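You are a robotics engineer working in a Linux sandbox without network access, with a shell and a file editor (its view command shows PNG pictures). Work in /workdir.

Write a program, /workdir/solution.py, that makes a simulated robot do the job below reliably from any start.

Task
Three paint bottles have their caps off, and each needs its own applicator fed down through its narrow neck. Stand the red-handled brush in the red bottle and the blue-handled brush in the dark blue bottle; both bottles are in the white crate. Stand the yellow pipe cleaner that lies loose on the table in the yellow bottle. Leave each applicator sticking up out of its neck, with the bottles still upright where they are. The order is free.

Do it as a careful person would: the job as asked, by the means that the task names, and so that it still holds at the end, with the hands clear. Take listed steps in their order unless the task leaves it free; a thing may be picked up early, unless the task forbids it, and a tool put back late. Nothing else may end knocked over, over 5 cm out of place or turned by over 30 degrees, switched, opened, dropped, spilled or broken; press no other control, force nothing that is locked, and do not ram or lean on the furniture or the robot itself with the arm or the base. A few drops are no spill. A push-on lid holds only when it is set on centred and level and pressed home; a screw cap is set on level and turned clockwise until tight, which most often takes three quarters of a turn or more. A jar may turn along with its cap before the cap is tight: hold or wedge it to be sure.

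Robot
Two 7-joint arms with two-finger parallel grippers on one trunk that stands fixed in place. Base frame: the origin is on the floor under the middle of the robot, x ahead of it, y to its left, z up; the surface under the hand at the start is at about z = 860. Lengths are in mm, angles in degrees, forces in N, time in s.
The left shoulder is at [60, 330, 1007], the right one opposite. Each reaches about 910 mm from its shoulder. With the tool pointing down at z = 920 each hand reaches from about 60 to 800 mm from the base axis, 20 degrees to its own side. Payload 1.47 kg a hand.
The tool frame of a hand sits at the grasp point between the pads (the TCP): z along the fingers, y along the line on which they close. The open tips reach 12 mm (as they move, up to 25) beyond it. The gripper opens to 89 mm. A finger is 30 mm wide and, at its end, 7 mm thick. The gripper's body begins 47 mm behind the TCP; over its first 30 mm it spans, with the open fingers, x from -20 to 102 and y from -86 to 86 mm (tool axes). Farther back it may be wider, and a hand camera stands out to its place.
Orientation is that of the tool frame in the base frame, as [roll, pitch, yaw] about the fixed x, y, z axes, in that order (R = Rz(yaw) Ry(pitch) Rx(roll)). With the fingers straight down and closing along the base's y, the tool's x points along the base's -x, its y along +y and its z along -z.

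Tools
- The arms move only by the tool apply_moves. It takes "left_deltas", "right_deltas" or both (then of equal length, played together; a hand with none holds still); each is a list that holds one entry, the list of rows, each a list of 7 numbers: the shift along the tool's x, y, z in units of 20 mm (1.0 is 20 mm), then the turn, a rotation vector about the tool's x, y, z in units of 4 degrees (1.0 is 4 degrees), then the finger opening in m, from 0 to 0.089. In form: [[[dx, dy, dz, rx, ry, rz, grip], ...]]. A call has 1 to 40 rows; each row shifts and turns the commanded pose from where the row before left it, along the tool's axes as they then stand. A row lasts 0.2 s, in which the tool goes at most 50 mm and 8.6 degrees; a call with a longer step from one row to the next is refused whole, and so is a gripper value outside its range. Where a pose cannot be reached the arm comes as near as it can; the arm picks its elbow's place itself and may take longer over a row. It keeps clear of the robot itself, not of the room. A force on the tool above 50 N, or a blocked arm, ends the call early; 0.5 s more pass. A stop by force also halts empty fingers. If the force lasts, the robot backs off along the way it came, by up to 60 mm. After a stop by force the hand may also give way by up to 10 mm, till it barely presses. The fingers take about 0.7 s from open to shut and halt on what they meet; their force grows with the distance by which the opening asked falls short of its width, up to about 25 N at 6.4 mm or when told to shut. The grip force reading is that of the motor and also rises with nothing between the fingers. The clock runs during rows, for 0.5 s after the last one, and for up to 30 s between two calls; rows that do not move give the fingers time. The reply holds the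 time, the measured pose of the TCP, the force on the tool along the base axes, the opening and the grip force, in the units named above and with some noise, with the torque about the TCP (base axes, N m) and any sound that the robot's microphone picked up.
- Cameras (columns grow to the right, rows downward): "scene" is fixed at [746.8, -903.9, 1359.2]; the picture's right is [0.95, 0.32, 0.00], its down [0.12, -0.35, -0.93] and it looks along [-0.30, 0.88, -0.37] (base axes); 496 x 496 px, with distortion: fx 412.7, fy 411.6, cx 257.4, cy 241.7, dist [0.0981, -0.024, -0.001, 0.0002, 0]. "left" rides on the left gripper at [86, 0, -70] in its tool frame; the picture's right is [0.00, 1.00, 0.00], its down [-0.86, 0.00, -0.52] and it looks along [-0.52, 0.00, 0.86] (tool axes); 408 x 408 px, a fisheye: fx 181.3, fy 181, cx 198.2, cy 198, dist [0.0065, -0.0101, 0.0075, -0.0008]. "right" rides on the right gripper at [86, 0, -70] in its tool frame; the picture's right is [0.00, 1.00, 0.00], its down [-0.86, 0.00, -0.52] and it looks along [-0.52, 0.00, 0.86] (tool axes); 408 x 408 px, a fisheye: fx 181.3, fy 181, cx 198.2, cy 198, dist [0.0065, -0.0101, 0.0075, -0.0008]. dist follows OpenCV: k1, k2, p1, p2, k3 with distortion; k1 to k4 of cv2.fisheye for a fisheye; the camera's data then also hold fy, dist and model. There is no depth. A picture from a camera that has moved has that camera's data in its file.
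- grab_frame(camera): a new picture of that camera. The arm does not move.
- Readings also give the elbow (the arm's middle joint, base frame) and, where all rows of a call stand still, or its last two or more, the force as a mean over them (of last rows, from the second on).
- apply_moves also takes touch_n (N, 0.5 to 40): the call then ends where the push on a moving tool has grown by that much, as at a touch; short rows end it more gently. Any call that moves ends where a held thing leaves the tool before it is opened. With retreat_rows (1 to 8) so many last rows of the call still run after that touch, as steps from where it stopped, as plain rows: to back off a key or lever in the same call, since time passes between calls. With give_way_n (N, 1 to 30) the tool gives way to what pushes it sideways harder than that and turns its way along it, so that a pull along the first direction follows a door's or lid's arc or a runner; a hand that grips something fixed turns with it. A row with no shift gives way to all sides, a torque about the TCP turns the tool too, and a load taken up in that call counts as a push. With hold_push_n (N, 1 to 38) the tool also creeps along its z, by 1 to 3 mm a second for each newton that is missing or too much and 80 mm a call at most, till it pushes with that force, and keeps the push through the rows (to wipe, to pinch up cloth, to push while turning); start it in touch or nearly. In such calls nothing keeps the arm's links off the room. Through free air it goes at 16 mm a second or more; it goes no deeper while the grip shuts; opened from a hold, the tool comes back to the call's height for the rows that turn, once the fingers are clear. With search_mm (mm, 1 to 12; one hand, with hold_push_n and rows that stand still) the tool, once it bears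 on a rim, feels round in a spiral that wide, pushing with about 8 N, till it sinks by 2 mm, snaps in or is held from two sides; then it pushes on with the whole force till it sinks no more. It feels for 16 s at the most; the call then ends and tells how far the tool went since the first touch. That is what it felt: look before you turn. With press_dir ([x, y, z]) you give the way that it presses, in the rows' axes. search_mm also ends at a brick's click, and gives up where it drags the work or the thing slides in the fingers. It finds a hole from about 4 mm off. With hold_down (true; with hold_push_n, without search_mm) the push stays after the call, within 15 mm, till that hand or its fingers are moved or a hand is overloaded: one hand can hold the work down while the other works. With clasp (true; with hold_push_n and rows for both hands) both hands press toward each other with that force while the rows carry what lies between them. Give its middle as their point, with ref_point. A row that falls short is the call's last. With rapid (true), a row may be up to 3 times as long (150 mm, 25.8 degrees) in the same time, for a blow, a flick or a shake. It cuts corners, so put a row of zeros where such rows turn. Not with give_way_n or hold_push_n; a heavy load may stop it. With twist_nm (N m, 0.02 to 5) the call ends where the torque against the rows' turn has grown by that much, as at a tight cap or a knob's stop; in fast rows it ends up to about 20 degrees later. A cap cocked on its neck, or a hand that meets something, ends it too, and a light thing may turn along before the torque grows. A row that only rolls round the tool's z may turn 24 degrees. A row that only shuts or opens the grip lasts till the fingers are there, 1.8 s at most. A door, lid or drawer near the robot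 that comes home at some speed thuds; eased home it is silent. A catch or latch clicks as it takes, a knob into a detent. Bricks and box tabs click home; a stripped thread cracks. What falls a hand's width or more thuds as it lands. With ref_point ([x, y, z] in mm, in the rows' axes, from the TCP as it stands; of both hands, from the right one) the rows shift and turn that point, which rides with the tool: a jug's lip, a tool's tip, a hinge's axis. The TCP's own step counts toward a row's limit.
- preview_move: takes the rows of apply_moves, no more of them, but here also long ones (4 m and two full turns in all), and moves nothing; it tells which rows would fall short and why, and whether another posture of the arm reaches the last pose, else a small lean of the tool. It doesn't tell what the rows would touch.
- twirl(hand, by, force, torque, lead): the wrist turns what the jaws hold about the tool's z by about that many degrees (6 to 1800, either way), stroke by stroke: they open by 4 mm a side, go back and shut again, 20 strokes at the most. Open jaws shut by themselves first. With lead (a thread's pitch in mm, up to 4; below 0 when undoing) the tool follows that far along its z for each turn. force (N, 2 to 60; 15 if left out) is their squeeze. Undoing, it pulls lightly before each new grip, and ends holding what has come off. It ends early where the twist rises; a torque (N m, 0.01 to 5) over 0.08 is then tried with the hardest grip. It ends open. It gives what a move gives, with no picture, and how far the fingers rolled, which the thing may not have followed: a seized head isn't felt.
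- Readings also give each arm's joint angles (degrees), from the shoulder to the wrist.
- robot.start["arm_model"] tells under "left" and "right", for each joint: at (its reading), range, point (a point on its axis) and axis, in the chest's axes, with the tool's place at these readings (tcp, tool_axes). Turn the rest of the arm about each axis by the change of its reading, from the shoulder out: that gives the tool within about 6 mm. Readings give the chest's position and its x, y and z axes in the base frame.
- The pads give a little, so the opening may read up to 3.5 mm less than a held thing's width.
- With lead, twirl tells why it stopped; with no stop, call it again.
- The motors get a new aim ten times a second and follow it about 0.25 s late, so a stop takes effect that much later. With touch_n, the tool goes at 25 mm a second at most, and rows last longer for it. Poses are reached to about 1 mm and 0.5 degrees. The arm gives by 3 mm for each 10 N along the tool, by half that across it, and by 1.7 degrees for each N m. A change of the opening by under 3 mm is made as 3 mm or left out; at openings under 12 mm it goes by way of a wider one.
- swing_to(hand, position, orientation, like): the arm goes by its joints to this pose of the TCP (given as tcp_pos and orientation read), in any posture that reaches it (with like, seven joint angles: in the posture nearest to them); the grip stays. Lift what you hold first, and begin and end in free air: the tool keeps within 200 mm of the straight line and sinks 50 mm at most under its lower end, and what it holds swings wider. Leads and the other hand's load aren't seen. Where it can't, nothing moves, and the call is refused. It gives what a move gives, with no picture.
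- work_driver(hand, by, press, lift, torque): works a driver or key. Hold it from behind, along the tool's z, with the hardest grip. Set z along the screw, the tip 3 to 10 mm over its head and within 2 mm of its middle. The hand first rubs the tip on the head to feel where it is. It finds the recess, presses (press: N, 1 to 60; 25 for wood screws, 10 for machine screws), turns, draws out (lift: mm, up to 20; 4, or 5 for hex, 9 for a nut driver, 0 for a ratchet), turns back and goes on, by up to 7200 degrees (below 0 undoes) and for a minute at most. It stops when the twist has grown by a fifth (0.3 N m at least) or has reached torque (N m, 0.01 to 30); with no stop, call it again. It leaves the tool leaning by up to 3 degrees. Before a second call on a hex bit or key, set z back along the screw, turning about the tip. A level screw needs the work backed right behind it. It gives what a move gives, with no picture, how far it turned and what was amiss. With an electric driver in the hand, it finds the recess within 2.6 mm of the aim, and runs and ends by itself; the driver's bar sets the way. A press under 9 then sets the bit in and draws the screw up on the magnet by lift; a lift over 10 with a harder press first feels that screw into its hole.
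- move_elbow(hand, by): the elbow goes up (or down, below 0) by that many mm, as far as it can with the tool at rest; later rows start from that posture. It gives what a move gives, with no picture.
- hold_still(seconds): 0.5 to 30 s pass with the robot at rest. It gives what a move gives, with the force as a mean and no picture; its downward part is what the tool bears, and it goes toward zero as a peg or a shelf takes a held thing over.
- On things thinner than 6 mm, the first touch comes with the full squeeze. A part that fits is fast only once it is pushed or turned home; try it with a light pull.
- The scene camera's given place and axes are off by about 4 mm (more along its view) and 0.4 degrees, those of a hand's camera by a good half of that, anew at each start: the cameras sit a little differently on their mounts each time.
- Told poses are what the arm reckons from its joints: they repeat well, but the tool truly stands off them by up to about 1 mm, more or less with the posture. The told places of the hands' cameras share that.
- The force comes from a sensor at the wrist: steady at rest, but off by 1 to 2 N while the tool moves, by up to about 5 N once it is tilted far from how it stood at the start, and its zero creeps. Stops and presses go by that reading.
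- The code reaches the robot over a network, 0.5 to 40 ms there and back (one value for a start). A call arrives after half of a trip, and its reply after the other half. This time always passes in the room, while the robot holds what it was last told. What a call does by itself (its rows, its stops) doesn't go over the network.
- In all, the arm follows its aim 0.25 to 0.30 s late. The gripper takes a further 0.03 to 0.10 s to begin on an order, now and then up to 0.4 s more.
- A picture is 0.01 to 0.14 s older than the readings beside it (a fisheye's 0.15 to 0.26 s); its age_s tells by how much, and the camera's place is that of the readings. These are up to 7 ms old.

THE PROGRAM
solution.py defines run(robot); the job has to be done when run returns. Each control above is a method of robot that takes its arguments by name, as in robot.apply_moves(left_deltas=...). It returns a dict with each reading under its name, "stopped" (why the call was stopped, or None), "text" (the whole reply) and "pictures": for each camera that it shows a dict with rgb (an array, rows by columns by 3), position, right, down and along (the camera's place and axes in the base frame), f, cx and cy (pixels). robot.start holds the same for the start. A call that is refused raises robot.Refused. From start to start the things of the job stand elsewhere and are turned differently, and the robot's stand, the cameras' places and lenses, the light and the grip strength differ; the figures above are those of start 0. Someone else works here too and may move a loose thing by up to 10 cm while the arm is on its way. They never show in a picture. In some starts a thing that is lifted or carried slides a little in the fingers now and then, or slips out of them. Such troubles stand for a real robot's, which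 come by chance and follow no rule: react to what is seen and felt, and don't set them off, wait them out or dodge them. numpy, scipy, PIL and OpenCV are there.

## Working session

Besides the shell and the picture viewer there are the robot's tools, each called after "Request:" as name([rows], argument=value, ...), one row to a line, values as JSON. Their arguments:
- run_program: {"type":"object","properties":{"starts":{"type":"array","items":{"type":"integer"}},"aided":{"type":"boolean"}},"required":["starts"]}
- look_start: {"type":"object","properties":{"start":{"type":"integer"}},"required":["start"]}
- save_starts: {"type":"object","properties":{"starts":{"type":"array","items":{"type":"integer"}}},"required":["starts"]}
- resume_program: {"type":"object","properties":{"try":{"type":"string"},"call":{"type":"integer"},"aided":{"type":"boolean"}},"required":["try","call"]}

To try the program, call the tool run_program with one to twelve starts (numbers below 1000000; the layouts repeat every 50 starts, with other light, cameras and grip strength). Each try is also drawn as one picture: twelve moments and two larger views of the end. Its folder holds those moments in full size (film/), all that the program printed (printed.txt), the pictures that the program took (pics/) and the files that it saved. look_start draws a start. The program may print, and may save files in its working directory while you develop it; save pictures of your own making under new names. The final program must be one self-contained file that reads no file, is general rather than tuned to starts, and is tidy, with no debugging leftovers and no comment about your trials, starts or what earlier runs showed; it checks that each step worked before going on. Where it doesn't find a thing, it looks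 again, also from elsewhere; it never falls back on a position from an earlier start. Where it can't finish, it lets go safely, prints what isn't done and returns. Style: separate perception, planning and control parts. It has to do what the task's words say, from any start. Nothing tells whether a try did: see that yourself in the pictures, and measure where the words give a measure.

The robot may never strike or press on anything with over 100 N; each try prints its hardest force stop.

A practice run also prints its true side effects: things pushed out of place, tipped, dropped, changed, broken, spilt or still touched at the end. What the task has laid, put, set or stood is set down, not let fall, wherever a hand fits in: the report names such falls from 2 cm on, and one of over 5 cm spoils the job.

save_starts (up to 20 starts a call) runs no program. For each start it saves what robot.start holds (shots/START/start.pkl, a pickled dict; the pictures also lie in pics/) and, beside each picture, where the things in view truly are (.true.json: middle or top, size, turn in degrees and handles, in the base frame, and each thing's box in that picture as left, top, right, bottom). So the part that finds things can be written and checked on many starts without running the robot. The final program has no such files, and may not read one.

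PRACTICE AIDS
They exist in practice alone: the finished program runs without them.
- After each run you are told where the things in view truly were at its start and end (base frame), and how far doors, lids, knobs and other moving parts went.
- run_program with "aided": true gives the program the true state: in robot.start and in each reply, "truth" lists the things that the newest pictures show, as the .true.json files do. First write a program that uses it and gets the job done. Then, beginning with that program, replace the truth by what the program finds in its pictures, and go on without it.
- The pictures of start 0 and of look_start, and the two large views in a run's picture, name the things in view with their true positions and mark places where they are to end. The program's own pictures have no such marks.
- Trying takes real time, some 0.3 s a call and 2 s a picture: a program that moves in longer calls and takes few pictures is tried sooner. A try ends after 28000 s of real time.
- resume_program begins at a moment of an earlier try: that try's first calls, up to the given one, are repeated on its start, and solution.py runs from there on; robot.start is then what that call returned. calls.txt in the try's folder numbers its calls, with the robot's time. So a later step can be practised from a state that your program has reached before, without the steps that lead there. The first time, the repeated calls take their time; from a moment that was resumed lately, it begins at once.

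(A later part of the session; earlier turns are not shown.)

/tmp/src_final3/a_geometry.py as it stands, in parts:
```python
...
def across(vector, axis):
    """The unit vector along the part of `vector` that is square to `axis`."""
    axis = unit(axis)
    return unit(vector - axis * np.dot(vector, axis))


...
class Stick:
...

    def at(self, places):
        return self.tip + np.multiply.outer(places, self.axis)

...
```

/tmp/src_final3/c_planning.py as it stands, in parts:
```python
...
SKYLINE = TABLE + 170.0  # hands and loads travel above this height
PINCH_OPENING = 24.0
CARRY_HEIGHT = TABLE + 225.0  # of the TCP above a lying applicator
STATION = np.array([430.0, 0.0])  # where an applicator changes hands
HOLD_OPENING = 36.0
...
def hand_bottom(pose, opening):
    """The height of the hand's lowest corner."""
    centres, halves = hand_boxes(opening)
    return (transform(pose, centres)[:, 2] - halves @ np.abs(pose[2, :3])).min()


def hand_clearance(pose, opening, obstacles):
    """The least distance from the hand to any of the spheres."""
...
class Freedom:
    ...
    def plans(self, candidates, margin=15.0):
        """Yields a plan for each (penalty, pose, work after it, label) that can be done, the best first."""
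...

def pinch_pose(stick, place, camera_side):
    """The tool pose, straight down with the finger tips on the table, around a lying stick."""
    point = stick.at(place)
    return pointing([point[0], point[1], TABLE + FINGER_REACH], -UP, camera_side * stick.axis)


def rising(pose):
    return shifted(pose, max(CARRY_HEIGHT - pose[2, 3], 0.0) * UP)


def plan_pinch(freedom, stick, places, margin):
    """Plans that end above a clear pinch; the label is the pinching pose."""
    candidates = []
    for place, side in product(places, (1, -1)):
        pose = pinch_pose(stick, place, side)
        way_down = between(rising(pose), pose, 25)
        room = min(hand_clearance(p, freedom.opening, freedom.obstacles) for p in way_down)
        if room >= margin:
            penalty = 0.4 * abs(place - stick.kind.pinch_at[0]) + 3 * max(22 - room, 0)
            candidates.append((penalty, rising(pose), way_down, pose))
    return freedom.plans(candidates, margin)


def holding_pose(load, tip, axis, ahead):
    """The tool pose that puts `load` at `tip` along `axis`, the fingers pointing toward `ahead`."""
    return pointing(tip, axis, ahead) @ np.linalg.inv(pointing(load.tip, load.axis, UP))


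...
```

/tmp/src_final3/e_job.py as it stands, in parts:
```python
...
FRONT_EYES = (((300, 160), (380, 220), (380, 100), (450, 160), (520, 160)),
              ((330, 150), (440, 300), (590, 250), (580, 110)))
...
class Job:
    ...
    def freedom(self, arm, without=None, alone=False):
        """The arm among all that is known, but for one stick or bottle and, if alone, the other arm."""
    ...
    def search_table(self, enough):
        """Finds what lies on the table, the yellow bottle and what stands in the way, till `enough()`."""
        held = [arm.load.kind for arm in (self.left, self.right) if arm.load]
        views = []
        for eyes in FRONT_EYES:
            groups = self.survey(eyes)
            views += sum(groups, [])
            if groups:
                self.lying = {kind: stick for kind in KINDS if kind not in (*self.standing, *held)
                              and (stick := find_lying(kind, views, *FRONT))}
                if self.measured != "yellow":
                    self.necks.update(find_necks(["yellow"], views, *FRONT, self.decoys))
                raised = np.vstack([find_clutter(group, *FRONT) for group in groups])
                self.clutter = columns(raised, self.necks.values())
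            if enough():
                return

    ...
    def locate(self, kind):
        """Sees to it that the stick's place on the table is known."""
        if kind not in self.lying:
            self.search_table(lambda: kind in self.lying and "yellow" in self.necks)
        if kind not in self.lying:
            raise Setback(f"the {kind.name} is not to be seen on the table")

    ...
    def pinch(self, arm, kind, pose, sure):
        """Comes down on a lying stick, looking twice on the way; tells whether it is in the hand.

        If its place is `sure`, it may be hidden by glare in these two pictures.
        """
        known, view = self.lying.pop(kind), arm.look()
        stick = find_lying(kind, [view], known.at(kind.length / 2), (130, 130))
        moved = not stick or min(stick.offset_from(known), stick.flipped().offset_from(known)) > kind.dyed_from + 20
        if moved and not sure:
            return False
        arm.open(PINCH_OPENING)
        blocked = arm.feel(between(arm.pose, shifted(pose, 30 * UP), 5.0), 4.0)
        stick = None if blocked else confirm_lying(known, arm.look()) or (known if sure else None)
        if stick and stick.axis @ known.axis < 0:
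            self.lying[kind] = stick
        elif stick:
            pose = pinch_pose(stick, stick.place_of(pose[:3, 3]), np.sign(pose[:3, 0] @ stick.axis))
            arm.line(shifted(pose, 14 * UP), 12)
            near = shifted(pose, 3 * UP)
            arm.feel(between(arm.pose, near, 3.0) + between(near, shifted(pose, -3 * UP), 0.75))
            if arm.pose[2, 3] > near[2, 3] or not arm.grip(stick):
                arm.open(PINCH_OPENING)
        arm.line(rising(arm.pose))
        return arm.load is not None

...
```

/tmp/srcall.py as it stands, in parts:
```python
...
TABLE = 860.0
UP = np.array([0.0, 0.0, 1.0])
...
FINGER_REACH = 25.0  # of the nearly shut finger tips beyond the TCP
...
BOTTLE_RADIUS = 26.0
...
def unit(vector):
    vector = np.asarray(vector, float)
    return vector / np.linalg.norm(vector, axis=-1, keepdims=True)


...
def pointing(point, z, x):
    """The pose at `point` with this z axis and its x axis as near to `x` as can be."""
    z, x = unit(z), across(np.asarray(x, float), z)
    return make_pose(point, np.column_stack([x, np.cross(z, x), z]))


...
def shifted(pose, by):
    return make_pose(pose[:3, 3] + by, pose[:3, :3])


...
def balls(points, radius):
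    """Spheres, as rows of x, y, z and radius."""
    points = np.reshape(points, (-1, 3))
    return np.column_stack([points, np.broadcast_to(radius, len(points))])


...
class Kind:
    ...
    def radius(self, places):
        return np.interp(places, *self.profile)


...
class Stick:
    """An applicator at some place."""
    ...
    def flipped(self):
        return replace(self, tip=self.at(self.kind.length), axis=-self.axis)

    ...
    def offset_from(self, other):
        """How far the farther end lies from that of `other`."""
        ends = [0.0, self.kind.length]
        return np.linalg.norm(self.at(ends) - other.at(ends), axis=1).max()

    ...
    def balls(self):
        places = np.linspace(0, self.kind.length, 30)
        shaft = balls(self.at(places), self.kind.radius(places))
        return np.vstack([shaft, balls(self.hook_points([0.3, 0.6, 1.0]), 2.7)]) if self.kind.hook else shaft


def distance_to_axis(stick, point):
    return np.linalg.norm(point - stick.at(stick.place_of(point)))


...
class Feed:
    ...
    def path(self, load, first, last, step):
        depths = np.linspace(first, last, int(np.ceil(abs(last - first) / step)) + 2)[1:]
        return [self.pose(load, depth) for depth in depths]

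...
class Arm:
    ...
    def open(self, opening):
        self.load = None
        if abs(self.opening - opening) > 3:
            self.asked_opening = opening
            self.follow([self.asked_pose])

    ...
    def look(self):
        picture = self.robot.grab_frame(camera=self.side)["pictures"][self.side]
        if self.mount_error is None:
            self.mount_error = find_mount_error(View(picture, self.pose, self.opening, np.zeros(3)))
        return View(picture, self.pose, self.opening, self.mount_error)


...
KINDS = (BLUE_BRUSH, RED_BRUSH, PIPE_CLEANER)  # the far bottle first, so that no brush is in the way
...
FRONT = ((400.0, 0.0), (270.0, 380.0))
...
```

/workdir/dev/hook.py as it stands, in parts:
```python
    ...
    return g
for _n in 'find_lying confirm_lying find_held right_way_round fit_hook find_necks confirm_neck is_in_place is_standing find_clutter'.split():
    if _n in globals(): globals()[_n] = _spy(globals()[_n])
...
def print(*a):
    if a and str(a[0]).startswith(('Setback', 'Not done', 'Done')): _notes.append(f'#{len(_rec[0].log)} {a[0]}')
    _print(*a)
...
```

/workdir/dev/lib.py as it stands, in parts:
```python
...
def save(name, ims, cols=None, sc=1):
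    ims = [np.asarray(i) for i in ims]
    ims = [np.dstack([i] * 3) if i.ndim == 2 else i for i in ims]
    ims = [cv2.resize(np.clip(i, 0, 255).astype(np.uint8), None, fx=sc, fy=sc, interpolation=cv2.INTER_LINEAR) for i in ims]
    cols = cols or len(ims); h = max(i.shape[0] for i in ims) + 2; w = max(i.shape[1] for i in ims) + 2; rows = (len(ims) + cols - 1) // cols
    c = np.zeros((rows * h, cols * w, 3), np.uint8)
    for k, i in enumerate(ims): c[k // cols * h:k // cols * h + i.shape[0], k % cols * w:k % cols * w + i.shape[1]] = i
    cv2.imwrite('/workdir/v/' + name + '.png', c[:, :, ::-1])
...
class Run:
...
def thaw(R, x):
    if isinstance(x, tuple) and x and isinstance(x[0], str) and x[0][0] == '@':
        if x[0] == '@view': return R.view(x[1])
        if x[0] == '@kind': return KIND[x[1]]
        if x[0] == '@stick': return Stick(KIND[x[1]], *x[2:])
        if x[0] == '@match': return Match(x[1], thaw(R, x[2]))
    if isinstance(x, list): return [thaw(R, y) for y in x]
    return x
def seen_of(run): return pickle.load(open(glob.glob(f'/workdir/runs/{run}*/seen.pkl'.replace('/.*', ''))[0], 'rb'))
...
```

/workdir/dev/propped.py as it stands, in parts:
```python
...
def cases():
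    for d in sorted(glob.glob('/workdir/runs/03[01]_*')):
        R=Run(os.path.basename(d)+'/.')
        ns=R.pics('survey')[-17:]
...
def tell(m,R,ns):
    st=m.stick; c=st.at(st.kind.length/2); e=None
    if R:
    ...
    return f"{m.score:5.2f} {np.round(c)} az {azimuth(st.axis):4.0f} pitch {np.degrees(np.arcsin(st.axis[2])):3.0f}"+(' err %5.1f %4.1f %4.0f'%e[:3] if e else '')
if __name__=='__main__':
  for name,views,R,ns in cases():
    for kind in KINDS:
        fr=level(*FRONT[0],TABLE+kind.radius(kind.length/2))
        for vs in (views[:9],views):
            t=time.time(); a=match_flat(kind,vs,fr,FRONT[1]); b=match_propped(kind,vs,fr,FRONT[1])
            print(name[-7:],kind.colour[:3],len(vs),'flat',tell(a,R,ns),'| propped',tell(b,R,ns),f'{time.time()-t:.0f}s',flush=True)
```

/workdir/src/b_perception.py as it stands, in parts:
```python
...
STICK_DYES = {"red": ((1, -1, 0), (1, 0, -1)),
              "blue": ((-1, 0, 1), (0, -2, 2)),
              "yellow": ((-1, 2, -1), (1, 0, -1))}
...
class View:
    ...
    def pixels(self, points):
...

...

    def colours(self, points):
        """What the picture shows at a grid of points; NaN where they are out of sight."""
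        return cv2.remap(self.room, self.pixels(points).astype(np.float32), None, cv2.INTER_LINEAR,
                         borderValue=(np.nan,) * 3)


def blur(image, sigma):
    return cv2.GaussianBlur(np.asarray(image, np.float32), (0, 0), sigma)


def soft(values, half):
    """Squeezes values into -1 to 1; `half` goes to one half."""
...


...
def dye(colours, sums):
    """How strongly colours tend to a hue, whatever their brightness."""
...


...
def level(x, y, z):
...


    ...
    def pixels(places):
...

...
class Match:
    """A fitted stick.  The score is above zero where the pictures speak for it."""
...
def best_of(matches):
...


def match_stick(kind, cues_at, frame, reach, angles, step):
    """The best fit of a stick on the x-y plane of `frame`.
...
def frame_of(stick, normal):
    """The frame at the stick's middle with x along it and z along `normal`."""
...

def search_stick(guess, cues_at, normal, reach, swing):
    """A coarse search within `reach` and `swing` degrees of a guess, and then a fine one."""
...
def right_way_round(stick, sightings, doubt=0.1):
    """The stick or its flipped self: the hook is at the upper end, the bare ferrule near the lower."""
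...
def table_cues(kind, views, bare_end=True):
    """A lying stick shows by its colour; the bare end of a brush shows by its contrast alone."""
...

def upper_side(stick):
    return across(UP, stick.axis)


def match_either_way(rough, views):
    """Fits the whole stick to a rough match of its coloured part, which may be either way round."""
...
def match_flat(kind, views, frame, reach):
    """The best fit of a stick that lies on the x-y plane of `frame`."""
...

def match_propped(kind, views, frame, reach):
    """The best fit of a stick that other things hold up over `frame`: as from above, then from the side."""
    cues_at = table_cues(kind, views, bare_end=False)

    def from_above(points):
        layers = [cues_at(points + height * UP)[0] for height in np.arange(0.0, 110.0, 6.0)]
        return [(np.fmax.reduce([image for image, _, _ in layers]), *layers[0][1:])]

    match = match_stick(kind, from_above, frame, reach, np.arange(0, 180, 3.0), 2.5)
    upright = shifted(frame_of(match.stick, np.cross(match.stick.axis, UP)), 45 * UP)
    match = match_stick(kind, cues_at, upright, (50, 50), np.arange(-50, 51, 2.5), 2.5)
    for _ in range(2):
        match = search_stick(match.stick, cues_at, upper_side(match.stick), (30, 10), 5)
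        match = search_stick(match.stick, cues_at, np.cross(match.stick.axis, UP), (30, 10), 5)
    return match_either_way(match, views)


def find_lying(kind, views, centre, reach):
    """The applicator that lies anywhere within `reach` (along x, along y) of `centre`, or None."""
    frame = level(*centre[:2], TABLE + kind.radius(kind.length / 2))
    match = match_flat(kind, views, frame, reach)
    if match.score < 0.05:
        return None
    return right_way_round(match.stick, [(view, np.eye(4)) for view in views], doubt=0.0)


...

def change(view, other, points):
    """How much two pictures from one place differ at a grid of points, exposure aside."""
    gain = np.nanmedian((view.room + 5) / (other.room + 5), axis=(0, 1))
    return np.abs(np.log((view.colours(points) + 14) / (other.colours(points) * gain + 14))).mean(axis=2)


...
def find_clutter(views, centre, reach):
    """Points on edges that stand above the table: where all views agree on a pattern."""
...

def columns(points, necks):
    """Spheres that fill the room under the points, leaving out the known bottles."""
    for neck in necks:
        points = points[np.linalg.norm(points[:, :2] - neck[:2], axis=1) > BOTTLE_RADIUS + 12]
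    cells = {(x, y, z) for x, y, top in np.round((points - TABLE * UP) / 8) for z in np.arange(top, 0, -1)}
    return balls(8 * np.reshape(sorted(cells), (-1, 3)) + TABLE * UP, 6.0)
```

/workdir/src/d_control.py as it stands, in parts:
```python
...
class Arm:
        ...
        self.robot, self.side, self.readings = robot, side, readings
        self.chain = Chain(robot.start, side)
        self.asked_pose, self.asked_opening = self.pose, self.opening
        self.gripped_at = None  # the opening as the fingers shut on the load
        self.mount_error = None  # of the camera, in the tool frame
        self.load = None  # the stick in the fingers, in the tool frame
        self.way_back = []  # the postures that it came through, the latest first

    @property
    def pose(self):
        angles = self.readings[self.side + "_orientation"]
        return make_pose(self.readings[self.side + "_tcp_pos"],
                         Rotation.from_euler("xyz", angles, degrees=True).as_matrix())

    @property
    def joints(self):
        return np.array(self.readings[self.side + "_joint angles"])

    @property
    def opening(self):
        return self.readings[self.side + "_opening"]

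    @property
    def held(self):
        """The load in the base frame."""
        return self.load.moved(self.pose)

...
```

```bash
cd /workdir && python3 - <<'E'
p='src/b_perception.py'; s=open(p).read()
old=s[s.index('    def colours(self, points):'):s.index('def blur(')]
new='''    def sample(self, image, points):
        """What an image of the picture's size holds at a grid of points; NaN where they are out of sight."""
        return cv2.remap(image, self.pixels(points).astype(np.float32), None, cv2.INTER_LINEAR,
                         borderValue=(np.nan,) * 3)

    def colours(self, points):
        return self.sample(self.room, points)


'''
s=s.replace(old,new)
old=s[s.index('def match_propped('):s.index('def find_lying(')]
new='''class Agreement:
    """How many of the views show a thin line of a stick's colour at a place, from 0 to 1."""

    def __init__(self, kind, views):
        self.kind, self.views, self.lines = kind, views, []
        for view in views:
            hue = dye(view.room, STICK_DYES[kind.colour])
            thin = cv2.morphologyEx(blur(np.nan_to_num(hue), 0.9), cv2.MORPH_TOPHAT, np.ones((9, 9)))
            self.lines.append(soft(thin, 0.06) + 0 * hue)

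    def at(self, points):
        seen = np.array([view.sample(lines, points) for view, lines in zip(self.views, self.lines)])
        return np.nansum(seen, axis=0) / np.isfinite(seen).sum(axis=0).clip(min=5)

    def between(self, starts, ends):
        return self.at(np.linspace(starts, ends, 24, axis=1)).mean(axis=1)

    def on(self, stick):
        return self.between(stick.at([self.kind.dyed_from]), stick.at([self.kind.length]))[0]


def match_propped(agreement, frame, reach):
    """The best fit of a stick that other things hold up over `frame`: first as from above, then in height."""
    kind = agreement.kind

    def from_above(points):
        layers = [agreement.at(points + height * UP) for height in np.arange(0.0, 110.0, 7.0)]
        return [(np.max(layers, axis=0), 0.3, kind.dyed_from)]

    shadow = match_stick(kind, from_above, frame, reach, np.arange(0, 180, 3.0), 2.5).stick
    ends, side = shadow.at([0.3 * kind.length, 0.7 * kind.length]), np.cross(UP, shadow.axis)
    for sideways, upward in ((np.arange(-3, 4, 3), np.arange(0, 121, 5)), (np.arange(-3, 4), np.arange(-6, 7, 2))):
        shifts = [aside * side + up * UP for aside, up in product(sideways, upward)]
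        trials = ends + list(product(shifts, shifts))
        ends = trials[agreement.between(trials[:, 0], trials[:, 1]).argmax()]
    axis = unit(ends[1] - ends[0])
    rough = Stick(kind, ends.mean(axis=0) - kind.length / 2 * axis, axis, side)
    return match_either_way(Match(1.0, rough), agreement.views)


'''
s=s.replace(old,new)
open(p,'w').write(s)
p='dev/propped.py'; s=open(p).read()
s=s[:s.index("if __name__")]+'''if __name__=='__main__':
  for name,views,R,ns in cases():
    for kind in KINDS:
        fr=level(*FRONT[0],TABLE+kind.radius(kind.length/2))
        for vs in (views[:9],views):
            t=time.time(); A=Agreement(kind,vs); a=match_flat(kind,vs,fr,FRONT[1]); b=match_propped(A,fr,FRONT[1])
            print(name[-3:],kind.colour[:3],len(vs),f'F {A.on(a.stick):.2f} {a.score:5.2f} | P {A.on(b.stick):.2f}',tell(b,R,ns),f'{time.time()-t:.0f}s',flush=True)
'''
open(p,'w').write(s)
E
python3 dev/propped.py
```

```text
rt1 blu 9 F 0.49  0.08 | P 0.66  0.35 [463. 144. 899.] az   76 pitch  22 err  -0.1  2.7  nan 4s
rt1 blu 17 F 0.40 -0.01 | P 0.68  0.37 [464. 146. 897.] az -105 pitch -21 err  -1.0  2.7  nan 6s
rt1 red 9 F 0.07 -0.24 | P 0.13 -0.18 [ 438. -665.  899.] az -118 pitch   9 err 383.7 77.1 -149 4s
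rt1 red 17 F 0.04 -0.04 | P 0.01 -0.05 [926. -91. 858.] az   22 pitch   0 err 418.5 51.4   -9 6s
rt1 yel 9 F 0.07 -0.22 | P 0.02 -0.10 [ 149. -523.  865.] az -168 pitch   2 err 458.7 252.1  nan 3s
rt1 yel 17 F 0.36  0.08 | P 0.75  0.49 [ 538. -170.  912.] az  -85 pitch  38 err   4.5  9.8  -81 4s
t27 blu 9 F 0.26  0.02 | P 0.69  0.31 [470. -72. 911.] az  132 pitch -23 err  -6.9  3.9  nan 4s
t27 blu 17 F 0.00 -0.04 | P 0.66  0.36 [466. -68. 910.] az  132 pitch -25 err  -0.6  2.5  nan 6s
t27 red 9 F 0.22  0.08 | P 0.62  0.29 [423. 260. 903.] az -132 pitch -20 err  -2.1  7.6  nan 4s
t27 red 17 F 0.06  0.00 | P 0.63  0.28 [423. 261. 901.] az -132 pitch -19 err  -2.6  5.9  nan 6s
t27 yel 9 F 0.07 -0.20 | P 0.01 -0.12 [ 152. -525.  864.] az   22 pitch  24 err -576.9 449.3   57 3s
t27 yel 17 F 0.16 -0.22 | P 0.71  0.40 [592.  69. 881.] az -118 pitch -17 err   9.9 10.1  nan 4s
t32 blu 9 F 0.60  0.31 | P 0.61  0.41 [378. 120. 862.] az -179 pitch   0 err  -0.5  2.8    1 4s
t32 blu 17 F 0.56  0.27 | P 0.58  0.36 [377. 121. 860.] az -179 pitch   1 err   0.4  5.1    1 6s
t32 red 9 F 0.39  0.10 | P 0.00  0.01 [ 912. -330.  868.] az   18 pitch  -4 err 359.1 275.7    4 4s
t32 red 17 F 0.12 -0.16 | P 0.64  0.31 [ 495. -178.  910.] az   12 pitch  24 err   4.5  6.0  nan 6s
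t32 yel 9 F 0.61  0.27 | P 0.01 -0.11 [ 152. -528.  862.] az   20 pitch  16 err -413.9 149.0  nan 3s
t32 yel 17 F 0.52  0.21 | P 0.69  0.44 [ 521. -265.  888.] az  148 pitch -17 err   6.6  9.3  nan 4s
t38 blu 9 F 0.34  0.02 | P 0.64  0.26 [ 474. -188.  919.] az  143 pitch -26 err -16.8  2.7  nan 4s
t38 blu 17 F 0.08 -0.16 | P 0.58  0.24 [ 474. -187.  918.] az  142 pitch -25 err -15.8  2.7  nan 6s
t38 red 9 F 0.06 -0.20 | P 0.66  0.30 [436. 157. 900.] az   52 pitch  19 err   4.1  3.1  nan 4s
t38 red 17 F 0.06 -0.03 | P 0.63  0.27 [436. 157. 899.] az   51 pitch  21 err   4.1  2.4  nan 6s
t38 yel 9 F 0.04 -0.24 | P 0.01 -0.13 [ 147. -518.  857.] az    5 pitch   0 err -393.1 181.4  nan 3s
t38 yel 17 F 0.09 -0.27 | P 0.08  0.00 [ 841. -116.  910.] az -148 pitch -26 err -335.2 112.8  -73 5s
130 blu 9 F 0.27 -0.04 | P 0.61  0.31 [460. -72. 907.] az  -39 pitch  28 4s
130 blu 15 F 0.14 -0.12 | P 0.63  0.32 [459. -71. 906.] az  -39 pitch  28 6s
130 red 9 F 0.73  0.37 | P 0.73  0.40 [426.  86. 865.] az   19 pitch  -1 4s
130 red 15 F 0.72  0.33 | P 0.71  0.38 [426.  86. 863.] az   19 pitch   1 6s
130 yel 9 F 0.50  0.15 | P 0.09 -0.20 [ 183. -512.  896.] az -160 pitch -18 3s
130 yel 15 F 0.50  0.18 | P 0.08 -0.15 [812. -35. 970.] az -151 pitch  17 4s
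```

```bash
cd /workdir && cat > dev/flats.py <<'E'
import sys,os; sys.path.insert(0,'/workdir/dev')
from lib import *
part,parts=int(sys.argv[1]),int(sys.argv[2])
runs=[os.path.basename(os.path.dirname(f)) for f in sorted(glob.glob('/workdir/runs/0[12]*/seen.pkl'))]
for run in runs[part::parts]:
    try: R=Run(run+'/.'); seen=seen_of(run+'/.')
    except Exception as e: continue
    for name,n,a,r,who in seen:
        if name!='find_lying' or len(a[1])<4: continue
        try: kind,views=thaw(R,a[0]),thaw(R,a[1])
        except Exception: continue
        fr=level(*FRONT[0],TABLE+kind.radius(kind.length/2))
        A=Agreement(kind,views); f=match_flat(kind,views,fr,FRONT[1]); p=match_propped(A,fr,FRONT[1])
        d=min(p.stick.offset_from(f.stick),p.stick.flipped().offset_from(f.stick))
        print(run,n,kind.colour,len(views),'%.2f %.2f %.2f %.2f'%(f.score,A.on(f.stick),p.score,A.on(p.stick)),'%.0f %.0f'%(d,p.stick.at([0,kind.length])[:,2].max()-TABLE),'%.0f %.0f'%tuple(f.stick.at(kind.length/2)[:2]),flush=True)
E
(OMP_NUM_THREADS=1 python3 dev/flats.py 0 2 > /tmp/fl0.txt 2>&1 &); sleep 2; OMP_NUM_THREADS=1 timeout 570 python3 dev/flats.py 1 2 > /tmp/fl1.txt 2>&1; wc -l /tmp/fl?.txt; tail -2 /tmp/fl1.txt
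```

```text
  147 /tmp/fl0.txt
  146 /tmp/fl1.txt
  293 total
027_start53 57 red 9 0.20 0.64 -0.01 0.01 826 -2 187 -8
027_start53 57 yellow 9 0.21 0.49 -0.09 0.00 337 23 235 -222
```

```bash
cd /workdir && sleep 20; cat /tmp/fl0.txt /tmp/fl1.txt > /tmp/fl.txt; python3 - <<'E'
import numpy as np
rows=[l.split() for l in open('/tmp/fl.txt')]
v=np.array([[float(x) for x in r[3:]] for r in rows]); col=np.array([r[2] for r in rows])
n,fs,F,ps,P,d,top,x,y=v.T
for c in ('blue','red','yellow'):
    m=(col==c)&(fs>=.05)
    print(c,m.sum(),'F pct',np.percentile(F[m],[0,2,10,50]).round(2),'P-F',np.percentile((P-F)[m],[10,50,90,98,100]).round(2),'same',(d[m]<25).mean().round(2))
for r,a in zip(rows,v):
    if a[1]<.05 or a[2]<.4 or a[4]-a[2]>.05: print(' '.join(r))
E
```

```text
blue 78 F pct [0.4  0.41 0.45 0.57] P-F [-0.01  0.01  0.02  0.02  0.03] same 0.91
red 95 F pct [0.57 0.59 0.63 0.69] P-F [-0.59  0.    0.02  0.03  0.11] same 0.87
yellow 113 F pct [0.44 0.44 0.5  0.59] P-F [-0.63 -0.51  0.01  0.02  0.03] same 0.3
017_start26 18 yellow 9 -0.28 0.04 -0.08 0.02 742 3 765 -240
017_start26 175 yellow 9 -0.23 0.06 -0.19 0.28 492 85 783 -221
017_start26 234 yellow 9 -0.23 0.05 -0.07 0.01 762 18 783 -222
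013_start13 16 red 8 0.31 0.57 0.34 0.68 3 7 315 37
016_start26 18 yellow 9 -0.27 0.08 -0.08 0.02 758 3 760 -190
016_start26 109 yellow 9 -0.25 0.06 -0.12 0.02 763 5 779 -209
016_start26 151 yellow 9 -0.26 0.08 -0.07 0.01 753 46 760 -191
016_start26 210 yellow 9 -0.24 0.06 -0.10 0.02 760 23 783 -225
```

```bash
cd /workdir && sed -i 's/return \[(np.max(layers, axis=0), 0.3, kind.dyed_from)\]/return [(np.max(layers, axis=0) ** 3, 0.02, kind.dyed_from)]/' src/b_perception.py && (OMP_NUM_THREADS=1 python3 dev/flats.py 0 4 > /tmp/fl0.txt 2>&1 &); sleep 2; cd /workdir; OMP_NUM_THREADS=1 python3 dev/propped.py | cut -c1-110; sleep 120; awk '{k=$3; n[k]++; if($9<25) s[k]++} END{for(k in n) print k,n[k],s[k]}' /tmp/fl0.txt; awk '$9>=25' /tmp/fl0.txt | head -20
```

```text
rt1 blu 9 F 0.49  0.08 | P 0.66  0.35 [463. 144. 899.] az   76 pitch  22 err  -0.2  2.8  nan 4s
rt1 blu 17 F 0.40 -0.01 | P 0.64  0.37 [464. 145. 898.] az   75 pitch  21 err   0.5  2.7  nan 6s
rt1 red 9 F 0.07 -0.24 | P 0.32 -0.04 [ 529. -319.  927.] az  -61 pitch -41 err -33.1 64.4  nan 4s
rt1 red 17 F 0.04 -0.04 | P 0.31 -0.16 [ 712. -263.  858.] az  159 pitch  39 err -108.7 115.8  nan 7s
rt1 yel 9 F 0.07 -0.22 | P 0.74  0.50 [ 538. -168.  911.] az   96 pitch -37 err  13.2 10.1  -80 3s
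rt1 yel 17 F 0.36  0.08 | P 0.75  0.49 [ 538. -170.  912.] az  -85 pitch  38 err   4.5  9.8  -81 4s
t27 blu 9 F 0.26  0.02 | P 0.69  0.31 [470. -72. 911.] az  132 pitch -23 err  -6.9  3.9  nan 4s
t27 blu 17 F 0.00 -0.04 | P 0.67  0.36 [465. -67. 909.] az  132 pitch -25 err   0.5  3.2  nan 7s
t27 red 9 F 0.22  0.08 | P 0.62  0.29 [423. 260. 903.] az -132 pitch -20 err  -2.1  7.6  nan 4s
t27 red 17 F 0.06  0.00 | P 0.63  0.31 [423. 261. 900.] az -131 pitch -17 err  -2.2  4.9    1 6s
t27 yel 9 F 0.07 -0.20 | P 0.71  0.41 [590.  66. 880.] az -119 pitch -14 err  13.3  9.6  nan 3s
t27 yel 17 F 0.16 -0.22 | P 0.71  0.40 [592.  69. 881.] az -118 pitch -16 err  10.0 10.0  nan 4s
t32 blu 9 F 0.60  0.31 | P 0.61  0.41 [378. 120. 862.] az -179 pitch   0 err  -0.5  2.8    1 4s
t32 blu 17 F 0.56  0.27 | P 0.58  0.39 [378. 120. 861.] az -180 pitch  -1 err  -0.4  3.7    0 6s
t32 red 9 F 0.39  0.10 | P 0.60  0.29 [ 497. -177.  912.] az   10 pitch  20 err   8.2  5.3  nan 4s
t32 red 17 F 0.12 -0.16 | P 0.64  0.31 [ 495. -178.  910.] az   12 pitch  24 err   4.5  6.0  nan 7s
t32 yel 9 F 0.61  0.27 | P 0.69  0.42 [ 527. -267.  896.] az  145 pitch  -5 err   0.9 15.2  nan 3s
t32 yel 17 F 0.52  0.21 | P 0.69  0.43 [ 521. -265.  889.] az  148 pitch -15 err   6.3  9.7  nan 4s
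t38 blu 9 F 0.34  0.02 | P 0.65  0.23 [ 476. -190.  916.] az  143 pitch -26 err -17.8  6.6  nan 4s
t38 blu 17 F 0.08 -0.16 | P 0.58  0.24 [ 474. -187.  918.] az  142 pitch -25 err -15.8  2.7  nan 6s
t38 red 9 F 0.06 -0.20 | P 0.66  0.30 [436. 157. 900.] az   52 pitch  19 err   4.1  3.1  nan 4s
t38 red 17 F 0.06 -0.03 | P 0.63  0.27 [436. 157. 899.] az   51 pitch  21 err   4.1  2.4  nan 7s
t38 yel 9 F 0.04 -0.24 | P 0.29 -0.28 [ 515. -261.  967.] az  -41 pitch -39 err -84.3 59.4   36 3s
t38 yel 17 F 0.09 -0.27 | P 0.33 -0.01 [ 696. -122.  889.] az  177 pitch  44 err -85.7 213.6   72 4s
130 blu 9 F 0.27 -0.04 | P 0.61  0.31 [460. -72. 907.] az  -39 pitch  28 4s
130 blu 15 F 0.14 -0.12 | P 0.63  0.32 [459. -71. 906.] az  -39 pitch  28 6s
130 red 9 F 0.73  0.37 | P 0.73  0.40 [426.  86. 865.] az   19 pitch  -1 4s
130 red 15 F 0.72  0.33 | P 0.71  0.38 [426.  86. 863.] az   19 pitch   1 6s
130 yel 9 F 0.50  0.15 | P 0.51  0.17 [ 232. -175.  858.] az -179 pitch  -2 3s
130 yel 15 F 0.50  0.18 | P 0.51  0.21 [ 234. -175.  859.] az    0 pitch   0 4s
red 23 22
yellow 32 28
blue 19 19
012_start0 16 red 8 0.15 0.59 0.17 0.59 27 26 194 9
017_start26 18 yellow 9 -0.28 0.04 -0.01 0.41 594 17 765 -240
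017_start26 175 yellow 9 -0.23 0.06 0.00 0.41 612 14 783 -221
017_start26 234 yellow 9 -0.23 0.05 -0.01 0.39 610 17 783 -222
018_start66 107 yellow 9 0.21 0.52 0.03 0.39 25 22 286 -172
```

```bash
cd /workdir && python3 - <<'E'
p='src/b_perception.py'; s=open(p).read()
old=s[s.index('def upper_side('):s.index('def change(')]
new='''def match_either_way(guess, views):
    """The best fit near a guess that has the coloured part about right, but may be the wrong way round."""
    kind = guess.kind
    return best_of(search_stick(way, table_cues(kind, views), guess.upper_side, (kind.dyed_from + 12, 6), 2.5)
                   for way in (guess, guess.flipped()))


def match_flat(kind, views, frame, reach):
    """The best fit of a stick that lies on the x-y plane of `frame`."""
    rough = match_stick(kind, table_cues(kind, views, bare_end=False), frame, reach, np.arange(0, 180, 3.0), 2.5)
    match = match_either_way(rough.stick, views)
    return replace(match, score=min(rough.score, match.score))


class Agreement:
    """How far the views agree that a thin line of a stick's colour passes a place, from 0 to 1."""

    def __init__(self, kind, views):
        self.kind, self.views, self.lines = kind, views, []
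        for view in views:
            hue = dye(view.room, STICK_DYES[kind.colour])
            thin = cv2.morphologyEx(blur(np.nan_to_num(hue), 0.9), cv2.MORPH_TOPHAT, np.ones((9, 9)))
            self.lines.append(np.where(np.isnan(hue), hue, soft(thin, 0.06)))

    def at(self, points):
        seen = np.array([view.sample(lines, points) for view, lines in zip(self.views, self.lines)])
        return np.nansum(seen, axis=0) / np.isfinite(seen).sum(axis=0).clip(min=5)

    def along(self, starts, ends):
        return self.at(np.linspace(starts, ends, 24, axis=1)).mean(axis=1)

    def on(self, stick):
        return self.along(stick.at([self.kind.dyed_from]), stick.at([self.kind.length]))[0]


def match_propped(agreement, frame, reach):
    """The best fit of a stick that other things hold up over `frame`: first as from above, then in height."""
    kind = agreement.kind

    def from_above(points):
        layers = [agreement.at(points + height * UP) for height in np.arange(0.0, 110.0, 7.0)]
        return [(np.max(layers, axis=0) ** 3, 0.02, kind.dyed_from)]

    shadow = match_stick(kind, from_above, frame, reach, np.arange(0, 180, 3.0), 2.5).stick
    ends, side = shadow.at([0.3 * kind.length, 0.7 * kind.length]), np.cross(UP, shadow.axis)
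    for sideways, upward in ((range(-3, 4, 3), range(0, 121, 5)), (range(-3, 4), range(-6, 7, 2))):
        shifts = [aside * side + up * UP for aside, up in product(sideways, upward)]
        trials = ends + list(product(shifts, shifts))
        ends = trials[agreement.along(trials[:, 0], trials[:, 1]).argmax()]
    axis = unit(ends[1] - ends[0])
    return match_either_way(Stick(kind, ends.mean(axis=0) - kind.length / 2 * axis, axis, side), agreement.views)


def find_lying(kind, views, centre, reach):
    """The applicator that lies, flat or propped up, within `reach` (along x, along y) of `centre`, or None."""
    frame, agreement = level(*centre, TABLE + kind.radius(kind.length / 2)), Agreement(kind, views)
    flat, propped = match_flat(kind, views, frame, reach), match_propped(agreement, frame, reach)
    to_beat = max(agreement.on(flat.stick) + 0.07, 0.5)
    if propped.score > 0.1 and propped.stick.is_raised and agreement.on(propped.stick) > to_beat:
        stick = propped.stick
    elif flat.score > 0.05 and agreement.on(flat.stick) > 0.25:
        stick = flat.stick
    else:
        return None
    return right_way_round(stick, [(view, np.eye(4)) for view in views], doubt=0.0)


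def is_about_there(stick, view):
    """Whether one view from above shows the lying stick near its known place."""
    match = match_flat(stick.kind, [view], frame_of(stick, stick.upper_side), (130, 130))
    offset = min(way.offset_from(stick) for way in (match.stick, match.stick.flipped()))
    return match.score > 0.05 and offset < stick.kind.dyed_from + 20


def confirm_lying(stick, view):
    """The stick as seen from close by, if it still lies about where it was, or None."""
    match = search_stick(stick, table_cues(stick.kind, [view]), stick.upper_side, (100, 8), 5)
    if match.score < 0.03 or match.stick.offset_from(stick) > 25:
        return None
    return right_way_round(match.stick, [(view, np.eye(4))]) if stick.kind.hook else match.stick


'''
s=s.replace(old,new)
open(p,'w').write(s)
p='src/a_geometry.py'; s=open(p).read()
s=s.replace('''    def at(self, places):
        return self.tip + np.multiply''','''    @property
    def upper_side(self):
        return across(UP, self.axis)

    @property
    def is_raised(self):
        """Whether an end is well above the table."""
        return self.at([0.0, self.kind.length])[:, 2].max() > TABLE + 15

    def at(self, places):
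        return self.tip + np.multiply''')
open(p,'w').write(s)
E
cat > dev/propclut.py <<'E'
import sys; sys.path.insert(0,'/workdir/dev')
from propped import *
ims=[]; store=[]
for name,views,R,ns in cases():
    sticks=[s for k in KINDS if (s:=find_lying(k,views,*FRONT))]
    second=views[9:]
    raised=np.vstack([find_clutter(g,*FRONT) for g in (second[0::2],second[1::2])])
    store.append((name,sticks,raised))
    for st in sticks:
        if not st.is_raised: continue
        h=unit(st.axis*[1,1,0]); side=np.cross(UP,h); c=st.at(st.kind.length/2)
        im=np.zeros((260,320,3),np.uint8)
        def put(p,col):
            a,b,z=(p-c)@h,(p-c)@side,p[2]-TABLE
            if abs(a)<160 and abs(b)<60:
                cv2.circle(im,(int(160+a),int(60+b)),1,col,-1)
                if abs(b)<22: cv2.circle(im,(int(160+a),int(255-z)),1,col,-1)
        for p in raised: put(p,(255,255,255))
        for p in st.at(np.arange(0,st.kind.length,3)): put(p,(255,0,0))
        cv2.putText(im,name[-3:]+st.kind.colour,(2,135),0,.4,(0,255,0)); ims.append(im)
save('propclut',ims,4)
pickle.dump(store,open('/tmp/propstore.pkl','wb'))
E
python3 dev/propclut.py
```

```text
(no output)
```

View /workdir/v/propclut.png

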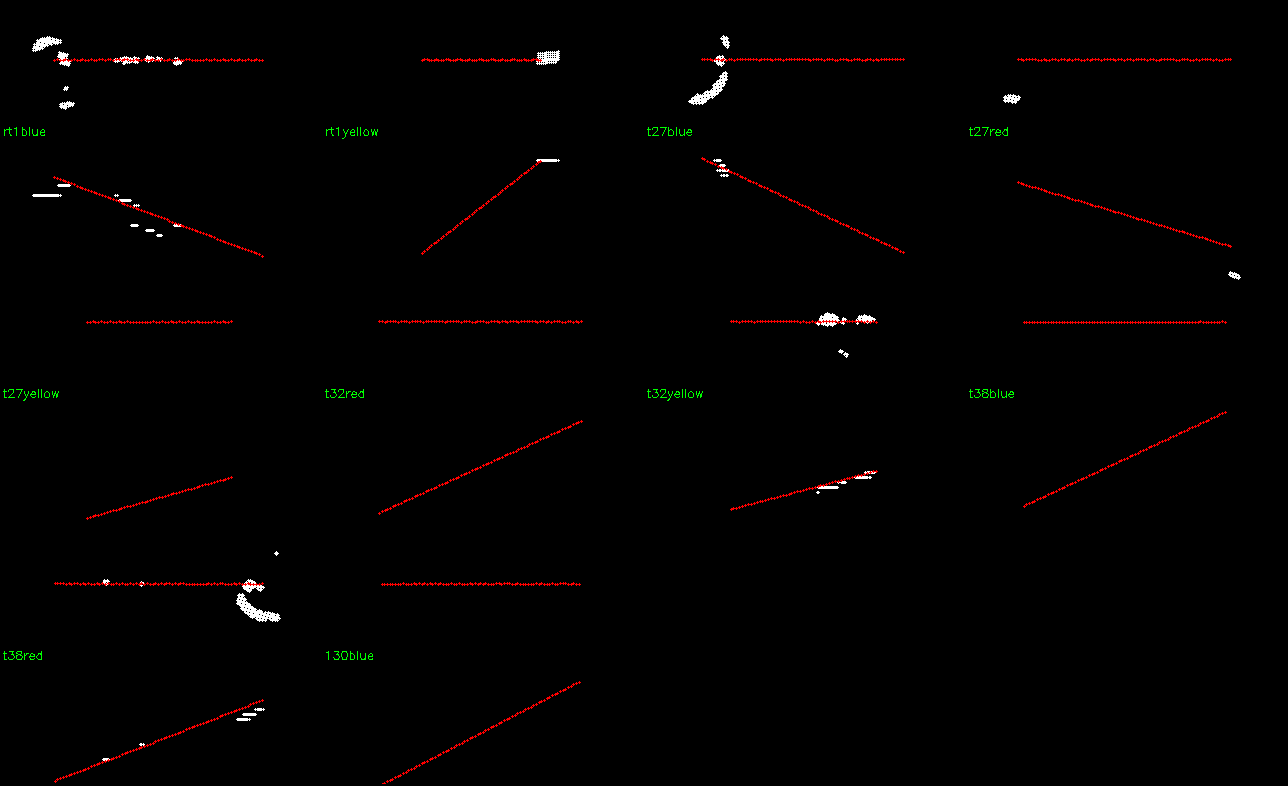

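```bash
cd /workdir && python3 - <<'E'
p='src/b_perception.py'; s=open(p).read()
old=s[s.index('def columns('):]
new='''def columns(points, necks, sticks):
    """Spheres that fill the room under the points, leaving out the known bottles and sticks.

    Whatever props a stick up is taken to stand under its higher end.
    """
    for neck in necks:
        points = points[np.linalg.norm(points[:, :2] - neck[:2], axis=1) > BOTTLE_RADIUS + 12]
    for line in (stick.balls()[:, :3] for stick in sticks if stick.is_raised):
        apart = np.linalg.norm(points[:, None, :2] - line[:, :2], axis=2).min(axis=1) > 14
        points = np.vstack([points[apart], line[line[:, 2] > np.percentile(line[:, 2], 72)] - 6 * UP])
    cells = {(x, y, z) for x, y, top in np.round((points - TABLE * UP) / 8) for z in np.arange(top, 0, -1)}
    return balls(8 * np.reshape(sorted(cells), (-1, 3)) + TABLE * UP, 6.0)
'''
open(p,'w').write(s.replace(old,new))

p='src/c_planning.py'; s=open(p).read()
old=s[s.index('def pinch_pose('):s.index('def holding_pose(')]
new='''def pinch_pose(stick, place, camera_side):
    """The tool pose square to a lying stick, with the finger tips as far past it as the table allows."""
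    point = stick.at(place) + (FINGER_REACH - PINCH_DEPTH) * stick.upper_side
    pose = pointing(point, -stick.upper_side, camera_side * stick.axis)
    return shifted(pose, max(TABLE - hand_bottom(pose, PINCH_OPENING), 0.0) * UP)


def rising(pose):
    """The pose above this one in which a pinched stick is carried; the more it slants, the higher."""
    return shifted(pose, max(CARRY_HEIGHT + 120 * abs(pose[2, 0]) - pose[2, 3], 0.0) * UP)


def plan_pinch(freedom, stick, places, margin):
    """Plans that end above a clear pinch; the label is the pinching pose."""
    candidates = []
    for place, side in product(places, (1, -1)):
        pose = pinch_pose(stick, place, side)
        way_down = between(rising(pose), pose, 25)
        room = min(hand_clearance(p, freedom.opening, freedom.obstacles) for p in way_down)
        if room >= margin and distance_to_axis(stick, pose[:3, 3]) < FINGER_REACH:
            penalty = 0.4 * abs(place - stick.kind.pinch_at[0]) + 3 * max(22 - room, 0)
            candidates.append((penalty, rising(pose), way_down, pose))
    return freedom.plans(candidates, margin)


'''
s=s.replace(old,new)
s=s.replace('PINCH_OPENING = 24.0\n','PINCH_OPENING = 24.0\nPINCH_DEPTH = 14.0  # of the finger tips past an applicator that is propped up\n')
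open(p,'w').write(s)

p='src/e_job.py'; s=open(p).read()
s=s.replace('''        views = []
        for eyes in FRONT_EYES:''','''        views, raised = [], []
        for eyes in FRONT_EYES:''')
s=s.replace('''                raised = np.vstack([find_clutter(group, *FRONT) for group in groups])
                self.clutter = columns(raised, self.necks.values())''','''                raised += [find_clutter(group, *FRONT) for group in groups]
                self.clutter = columns(np.vstack(raised), self.necks.values(), self.lying.values())''')
s=s.replace('''        """Sees to it that the stick's place on the table is known."""
        if kind not in self.lying:
            self.search_table(lambda: kind in self.lying and "yellow" in self.necks)''','''        """Sees to it that the stick's place on the table is known; one that is propped up takes more views."""
        if kind not in self.lying:
            self.search_table(lambda: kind in self.lying and not self.lying[kind].is_raised and "yellow" in self.necks)''')
s=s.replace('''        known, view = self.lying.pop(kind), arm.look()
        stick = find_lying(kind, [view], known.at(kind.length / 2), (130, 130))
        moved = not stick or min(stick.offset_from(known), stick.flipped().offset_from(known)) > kind.dyed_from + 20
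        if moved and not sure:
            return False''','''        known = self.lying.pop(kind)
        if not (sure or is_about_there(known, arm.look())):
            return False''')
s=s.replace("If its place is `sure`, it may be hidden by glare in these two pictures.","If its place is `sure`, the first look is left out and glare may hide it in the second.")
open(p,'w').write(s)
E
./build.sh; grep -n "find_lying\|columns(" dev/fake.py dev/hook.py; sed -i 's/find_lying confirm_lying/find_lying is_about_there confirm_lying/' dev/hook.py; ./build.sh; sed -n 40,52p runs/029_start130/calls.txt | tr '\n' ';'
```

```text
dev/fake.py:46:    S.find_lying = lambda kind, *a: sticks[kind]
dev/hook.py:20:for _n in 'find_lying confirm_lying find_held right_way_round fit_hook find_necks confirm_neck is_in_place is_standing find_clutter'.split():
40 61.7 s apply_moves;41 62.9 s apply_moves;42 64.8 s apply_moves;43 67.5 s swing_to;44 69.7 s swing_to;45 72.8 s swing_to;46 72.8 s grab_frame;47 74.2 s apply_moves;48 75.8 s apply_moves;49 77.2 s swing_to;50 79.7 s swing_to;51 79.7 s grab_frame;52 82.0 s swing_to;
```

Request:
resume_program(try="029_start130", call=49, aided=true)

```text
start 130: the program ran to its end; ended at 569 s after 276 calls; force stops 0; side effects: none; picture: runs/031_start130/film.png
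truly, at the start (base frame, mm): art brush middle [423.0, 85.0, 865.0], turned -161.0 degrees; paint red top [800.0, 87.0, 871.0], turned 180.0 degrees; art brush middle [235.0, 161.0, 865.0], turned 122.0 degrees; paint blue top [848.0, 124.0, 871.0], turned 180.0 degrees; pipe cleaner middle [226.0, -172.0, 855.0], turned 90.0 degrees; paint yellow top [222.0, -102.0, 864.0], turned -156.0 degrees; paint bottle middle [222.0, -102.0, 933.0], turned -156.0 degrees; paint bowl middle [543.0, -153.0, 918.0], turned 180.0 degrees; paint bowl middle [543.0, -153.0, 910.0], turned 180.0 degrees; paint bowl middle [543.0, -153.0, 903.0], turned 180.0 degrees; paint bowl middle [543.0, -153.0, 895.0], turned 180.0 degrees; scribbled scrap middle [474.0, 209.0, 860.0], turned -152.0 degrees; paint bowl middle [543.0, -153.0, 888.0], turned 180.0 degrees; mixing pot middle [500.0, 345.0, 890.0], turned 180.0 degrees; left snap tab of the clear bead box middle [488.0, -313.0, 890.0], turned to -0.0 degrees (shut 0.0, open 60.0); craft feather middle [675.0, -159.0, 937.0], turned 151.0 degrees
truly, at the end (base frame, mm): art brush middle [799.0, 87.0, 983.0], turned -22.0 degrees; paint red top [800.0, 87.0, 871.0], turned 180.0 degrees; art brush middle [847.0, 126.0, 983.0], turned -25.0 degrees; paint blue top [848.0, 124.0, 871.0], turned 180.0 degrees; pipe cleaner middle [229.0, -95.0, 992.0], turned -36.0 degrees; paint yellow top [222.0, -102.0, 864.0], turned -156.0 degrees; right snap tab of the clear bead box middle [492.0, -453.0, 890.0], turned to -0.0 degrees (shut 0.0, open 60.0); mixing pot middle [500.0, 345.0, 890.0], turned 180.0 degrees; left snap tab of the clear bead box middle [488.0, -313.0, 890.0], turned to -0.0 degrees (shut 0.0, open 60.0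); clear bead box lid middle [545.0, -381.0, 892.0], turned to -0.0 degrees (shut 0.0, open 100.0); wooden plaque middle [510.0, 560.0, 864.0], turned 180.0 degrees; wooden bead middle [548.0, -447.0, 869.0], turned 180.0 degrees; left snap tab of the frosted bead box middle [510.0, -643.0, 890.0], turned to -0.0 degrees (shut 0.0, open 60.0); clear bead box middle [544.0, -381.0, 875.0], turned -179.0 degrees; wooden stirrer middle [550.0, 490.0, 861.0], turned 176.0 degrees; wooden bead middle [572.0, -481.0, 869.0], turned 180.0 degrees
truly, parts that move: left snap tab of the clear bead box turns from 0 (shut) to 60 (open) degrees: -0 at the start, -0 to -0 on the way, -0 at the end; clear bead box lid turns from 0 (shut) to 100 (open) degrees: -0 at the start, -0 to -0 on the way, -0 at the end; right snap tab of the clear bead box turns from 0 (shut) to 60 (open) degrees: -0 at the start, -0 to -0 on the way, -0 at the end; left snap tab of the frosted bead box turns from 0 (shut) to 60 (open) degrees: -0 at the start, -0 to -0 on the way, -0 at the end; craft glue pump slides from 0 (shut) to 13 (open) mm: -0 at the start, -0 to -0 on the way, -0 at the end
                                                                                                                                                                                                                                                                                                                                                                                                                                                                                                                                                                                                                                                                                                                                                                                                                                                                                                                                                                                                                                                                                                                                                                                                                                                             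                                                                                                                                                                                                                                                                                                                                                                                                                                                                                                                                                                                                                                                                                                                                                                                                                                                                                                                                                                                                                                                                                  
#107 Setback: the red brush slipped out of the right hand.
#136 Setback: the red brush slipped out of the right hand.
#167 Setback: the red brush slipped out of the right hand.
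#276 Done: all three applicators stand in their bottles.
cpu 108.7
```

```bash
cd /workdir; ls; ls runs | tail -20; wc -l src/*.py; cat build.sh; python3 dev/events.py 031
```

```text
build.sh
dev
pics
runs
shots
solution.py
src
start0
tools_ls.py
tools_ls2.py
up.py
v
028_start122
028_start123
029_start124
029_start125
029_start126
029_start127
029_start128
029_start129
029_start130
029_start131
029_start132
029_start133
029_start134
029_start135
030_start1
030_start14
030_start27
030_start32
030_start38
031_start130
  210 src/a_geometry.py
  461 src/b_perception.py
  462 src/c_planning.py
  121 src/d_control.py
  395 src/e_job.py
 1649 total
#!/bin/sh
cd /workdir
if [ "$1" = final ]; then cat src/*.py > solution.py; else cat src/*.py dev/hook.py > solution.py; fi
031_start130
  #106-107 stand/pick_up/pinch/line/follow art brush0 FELL [423.  84. 865.] -> [411.  77. 865.] yaw -161.0 R[418.2, 82.3, 1085.4]
  #135-136 stand/pick_up/pinch/line/follow art brush0 FELL [410.  79. 865.] -> [400.  71. 865.] yaw -162.0 R[406.3, 76.4, 1021.9]
  #166-167 stand/hand_over/offer/travel/reach/swing art brush0 FELL [ 400.   72. 1065.] -> [351.  65. 865.] yaw -146.0 R[367.3, 70.6, 1085.2]
```

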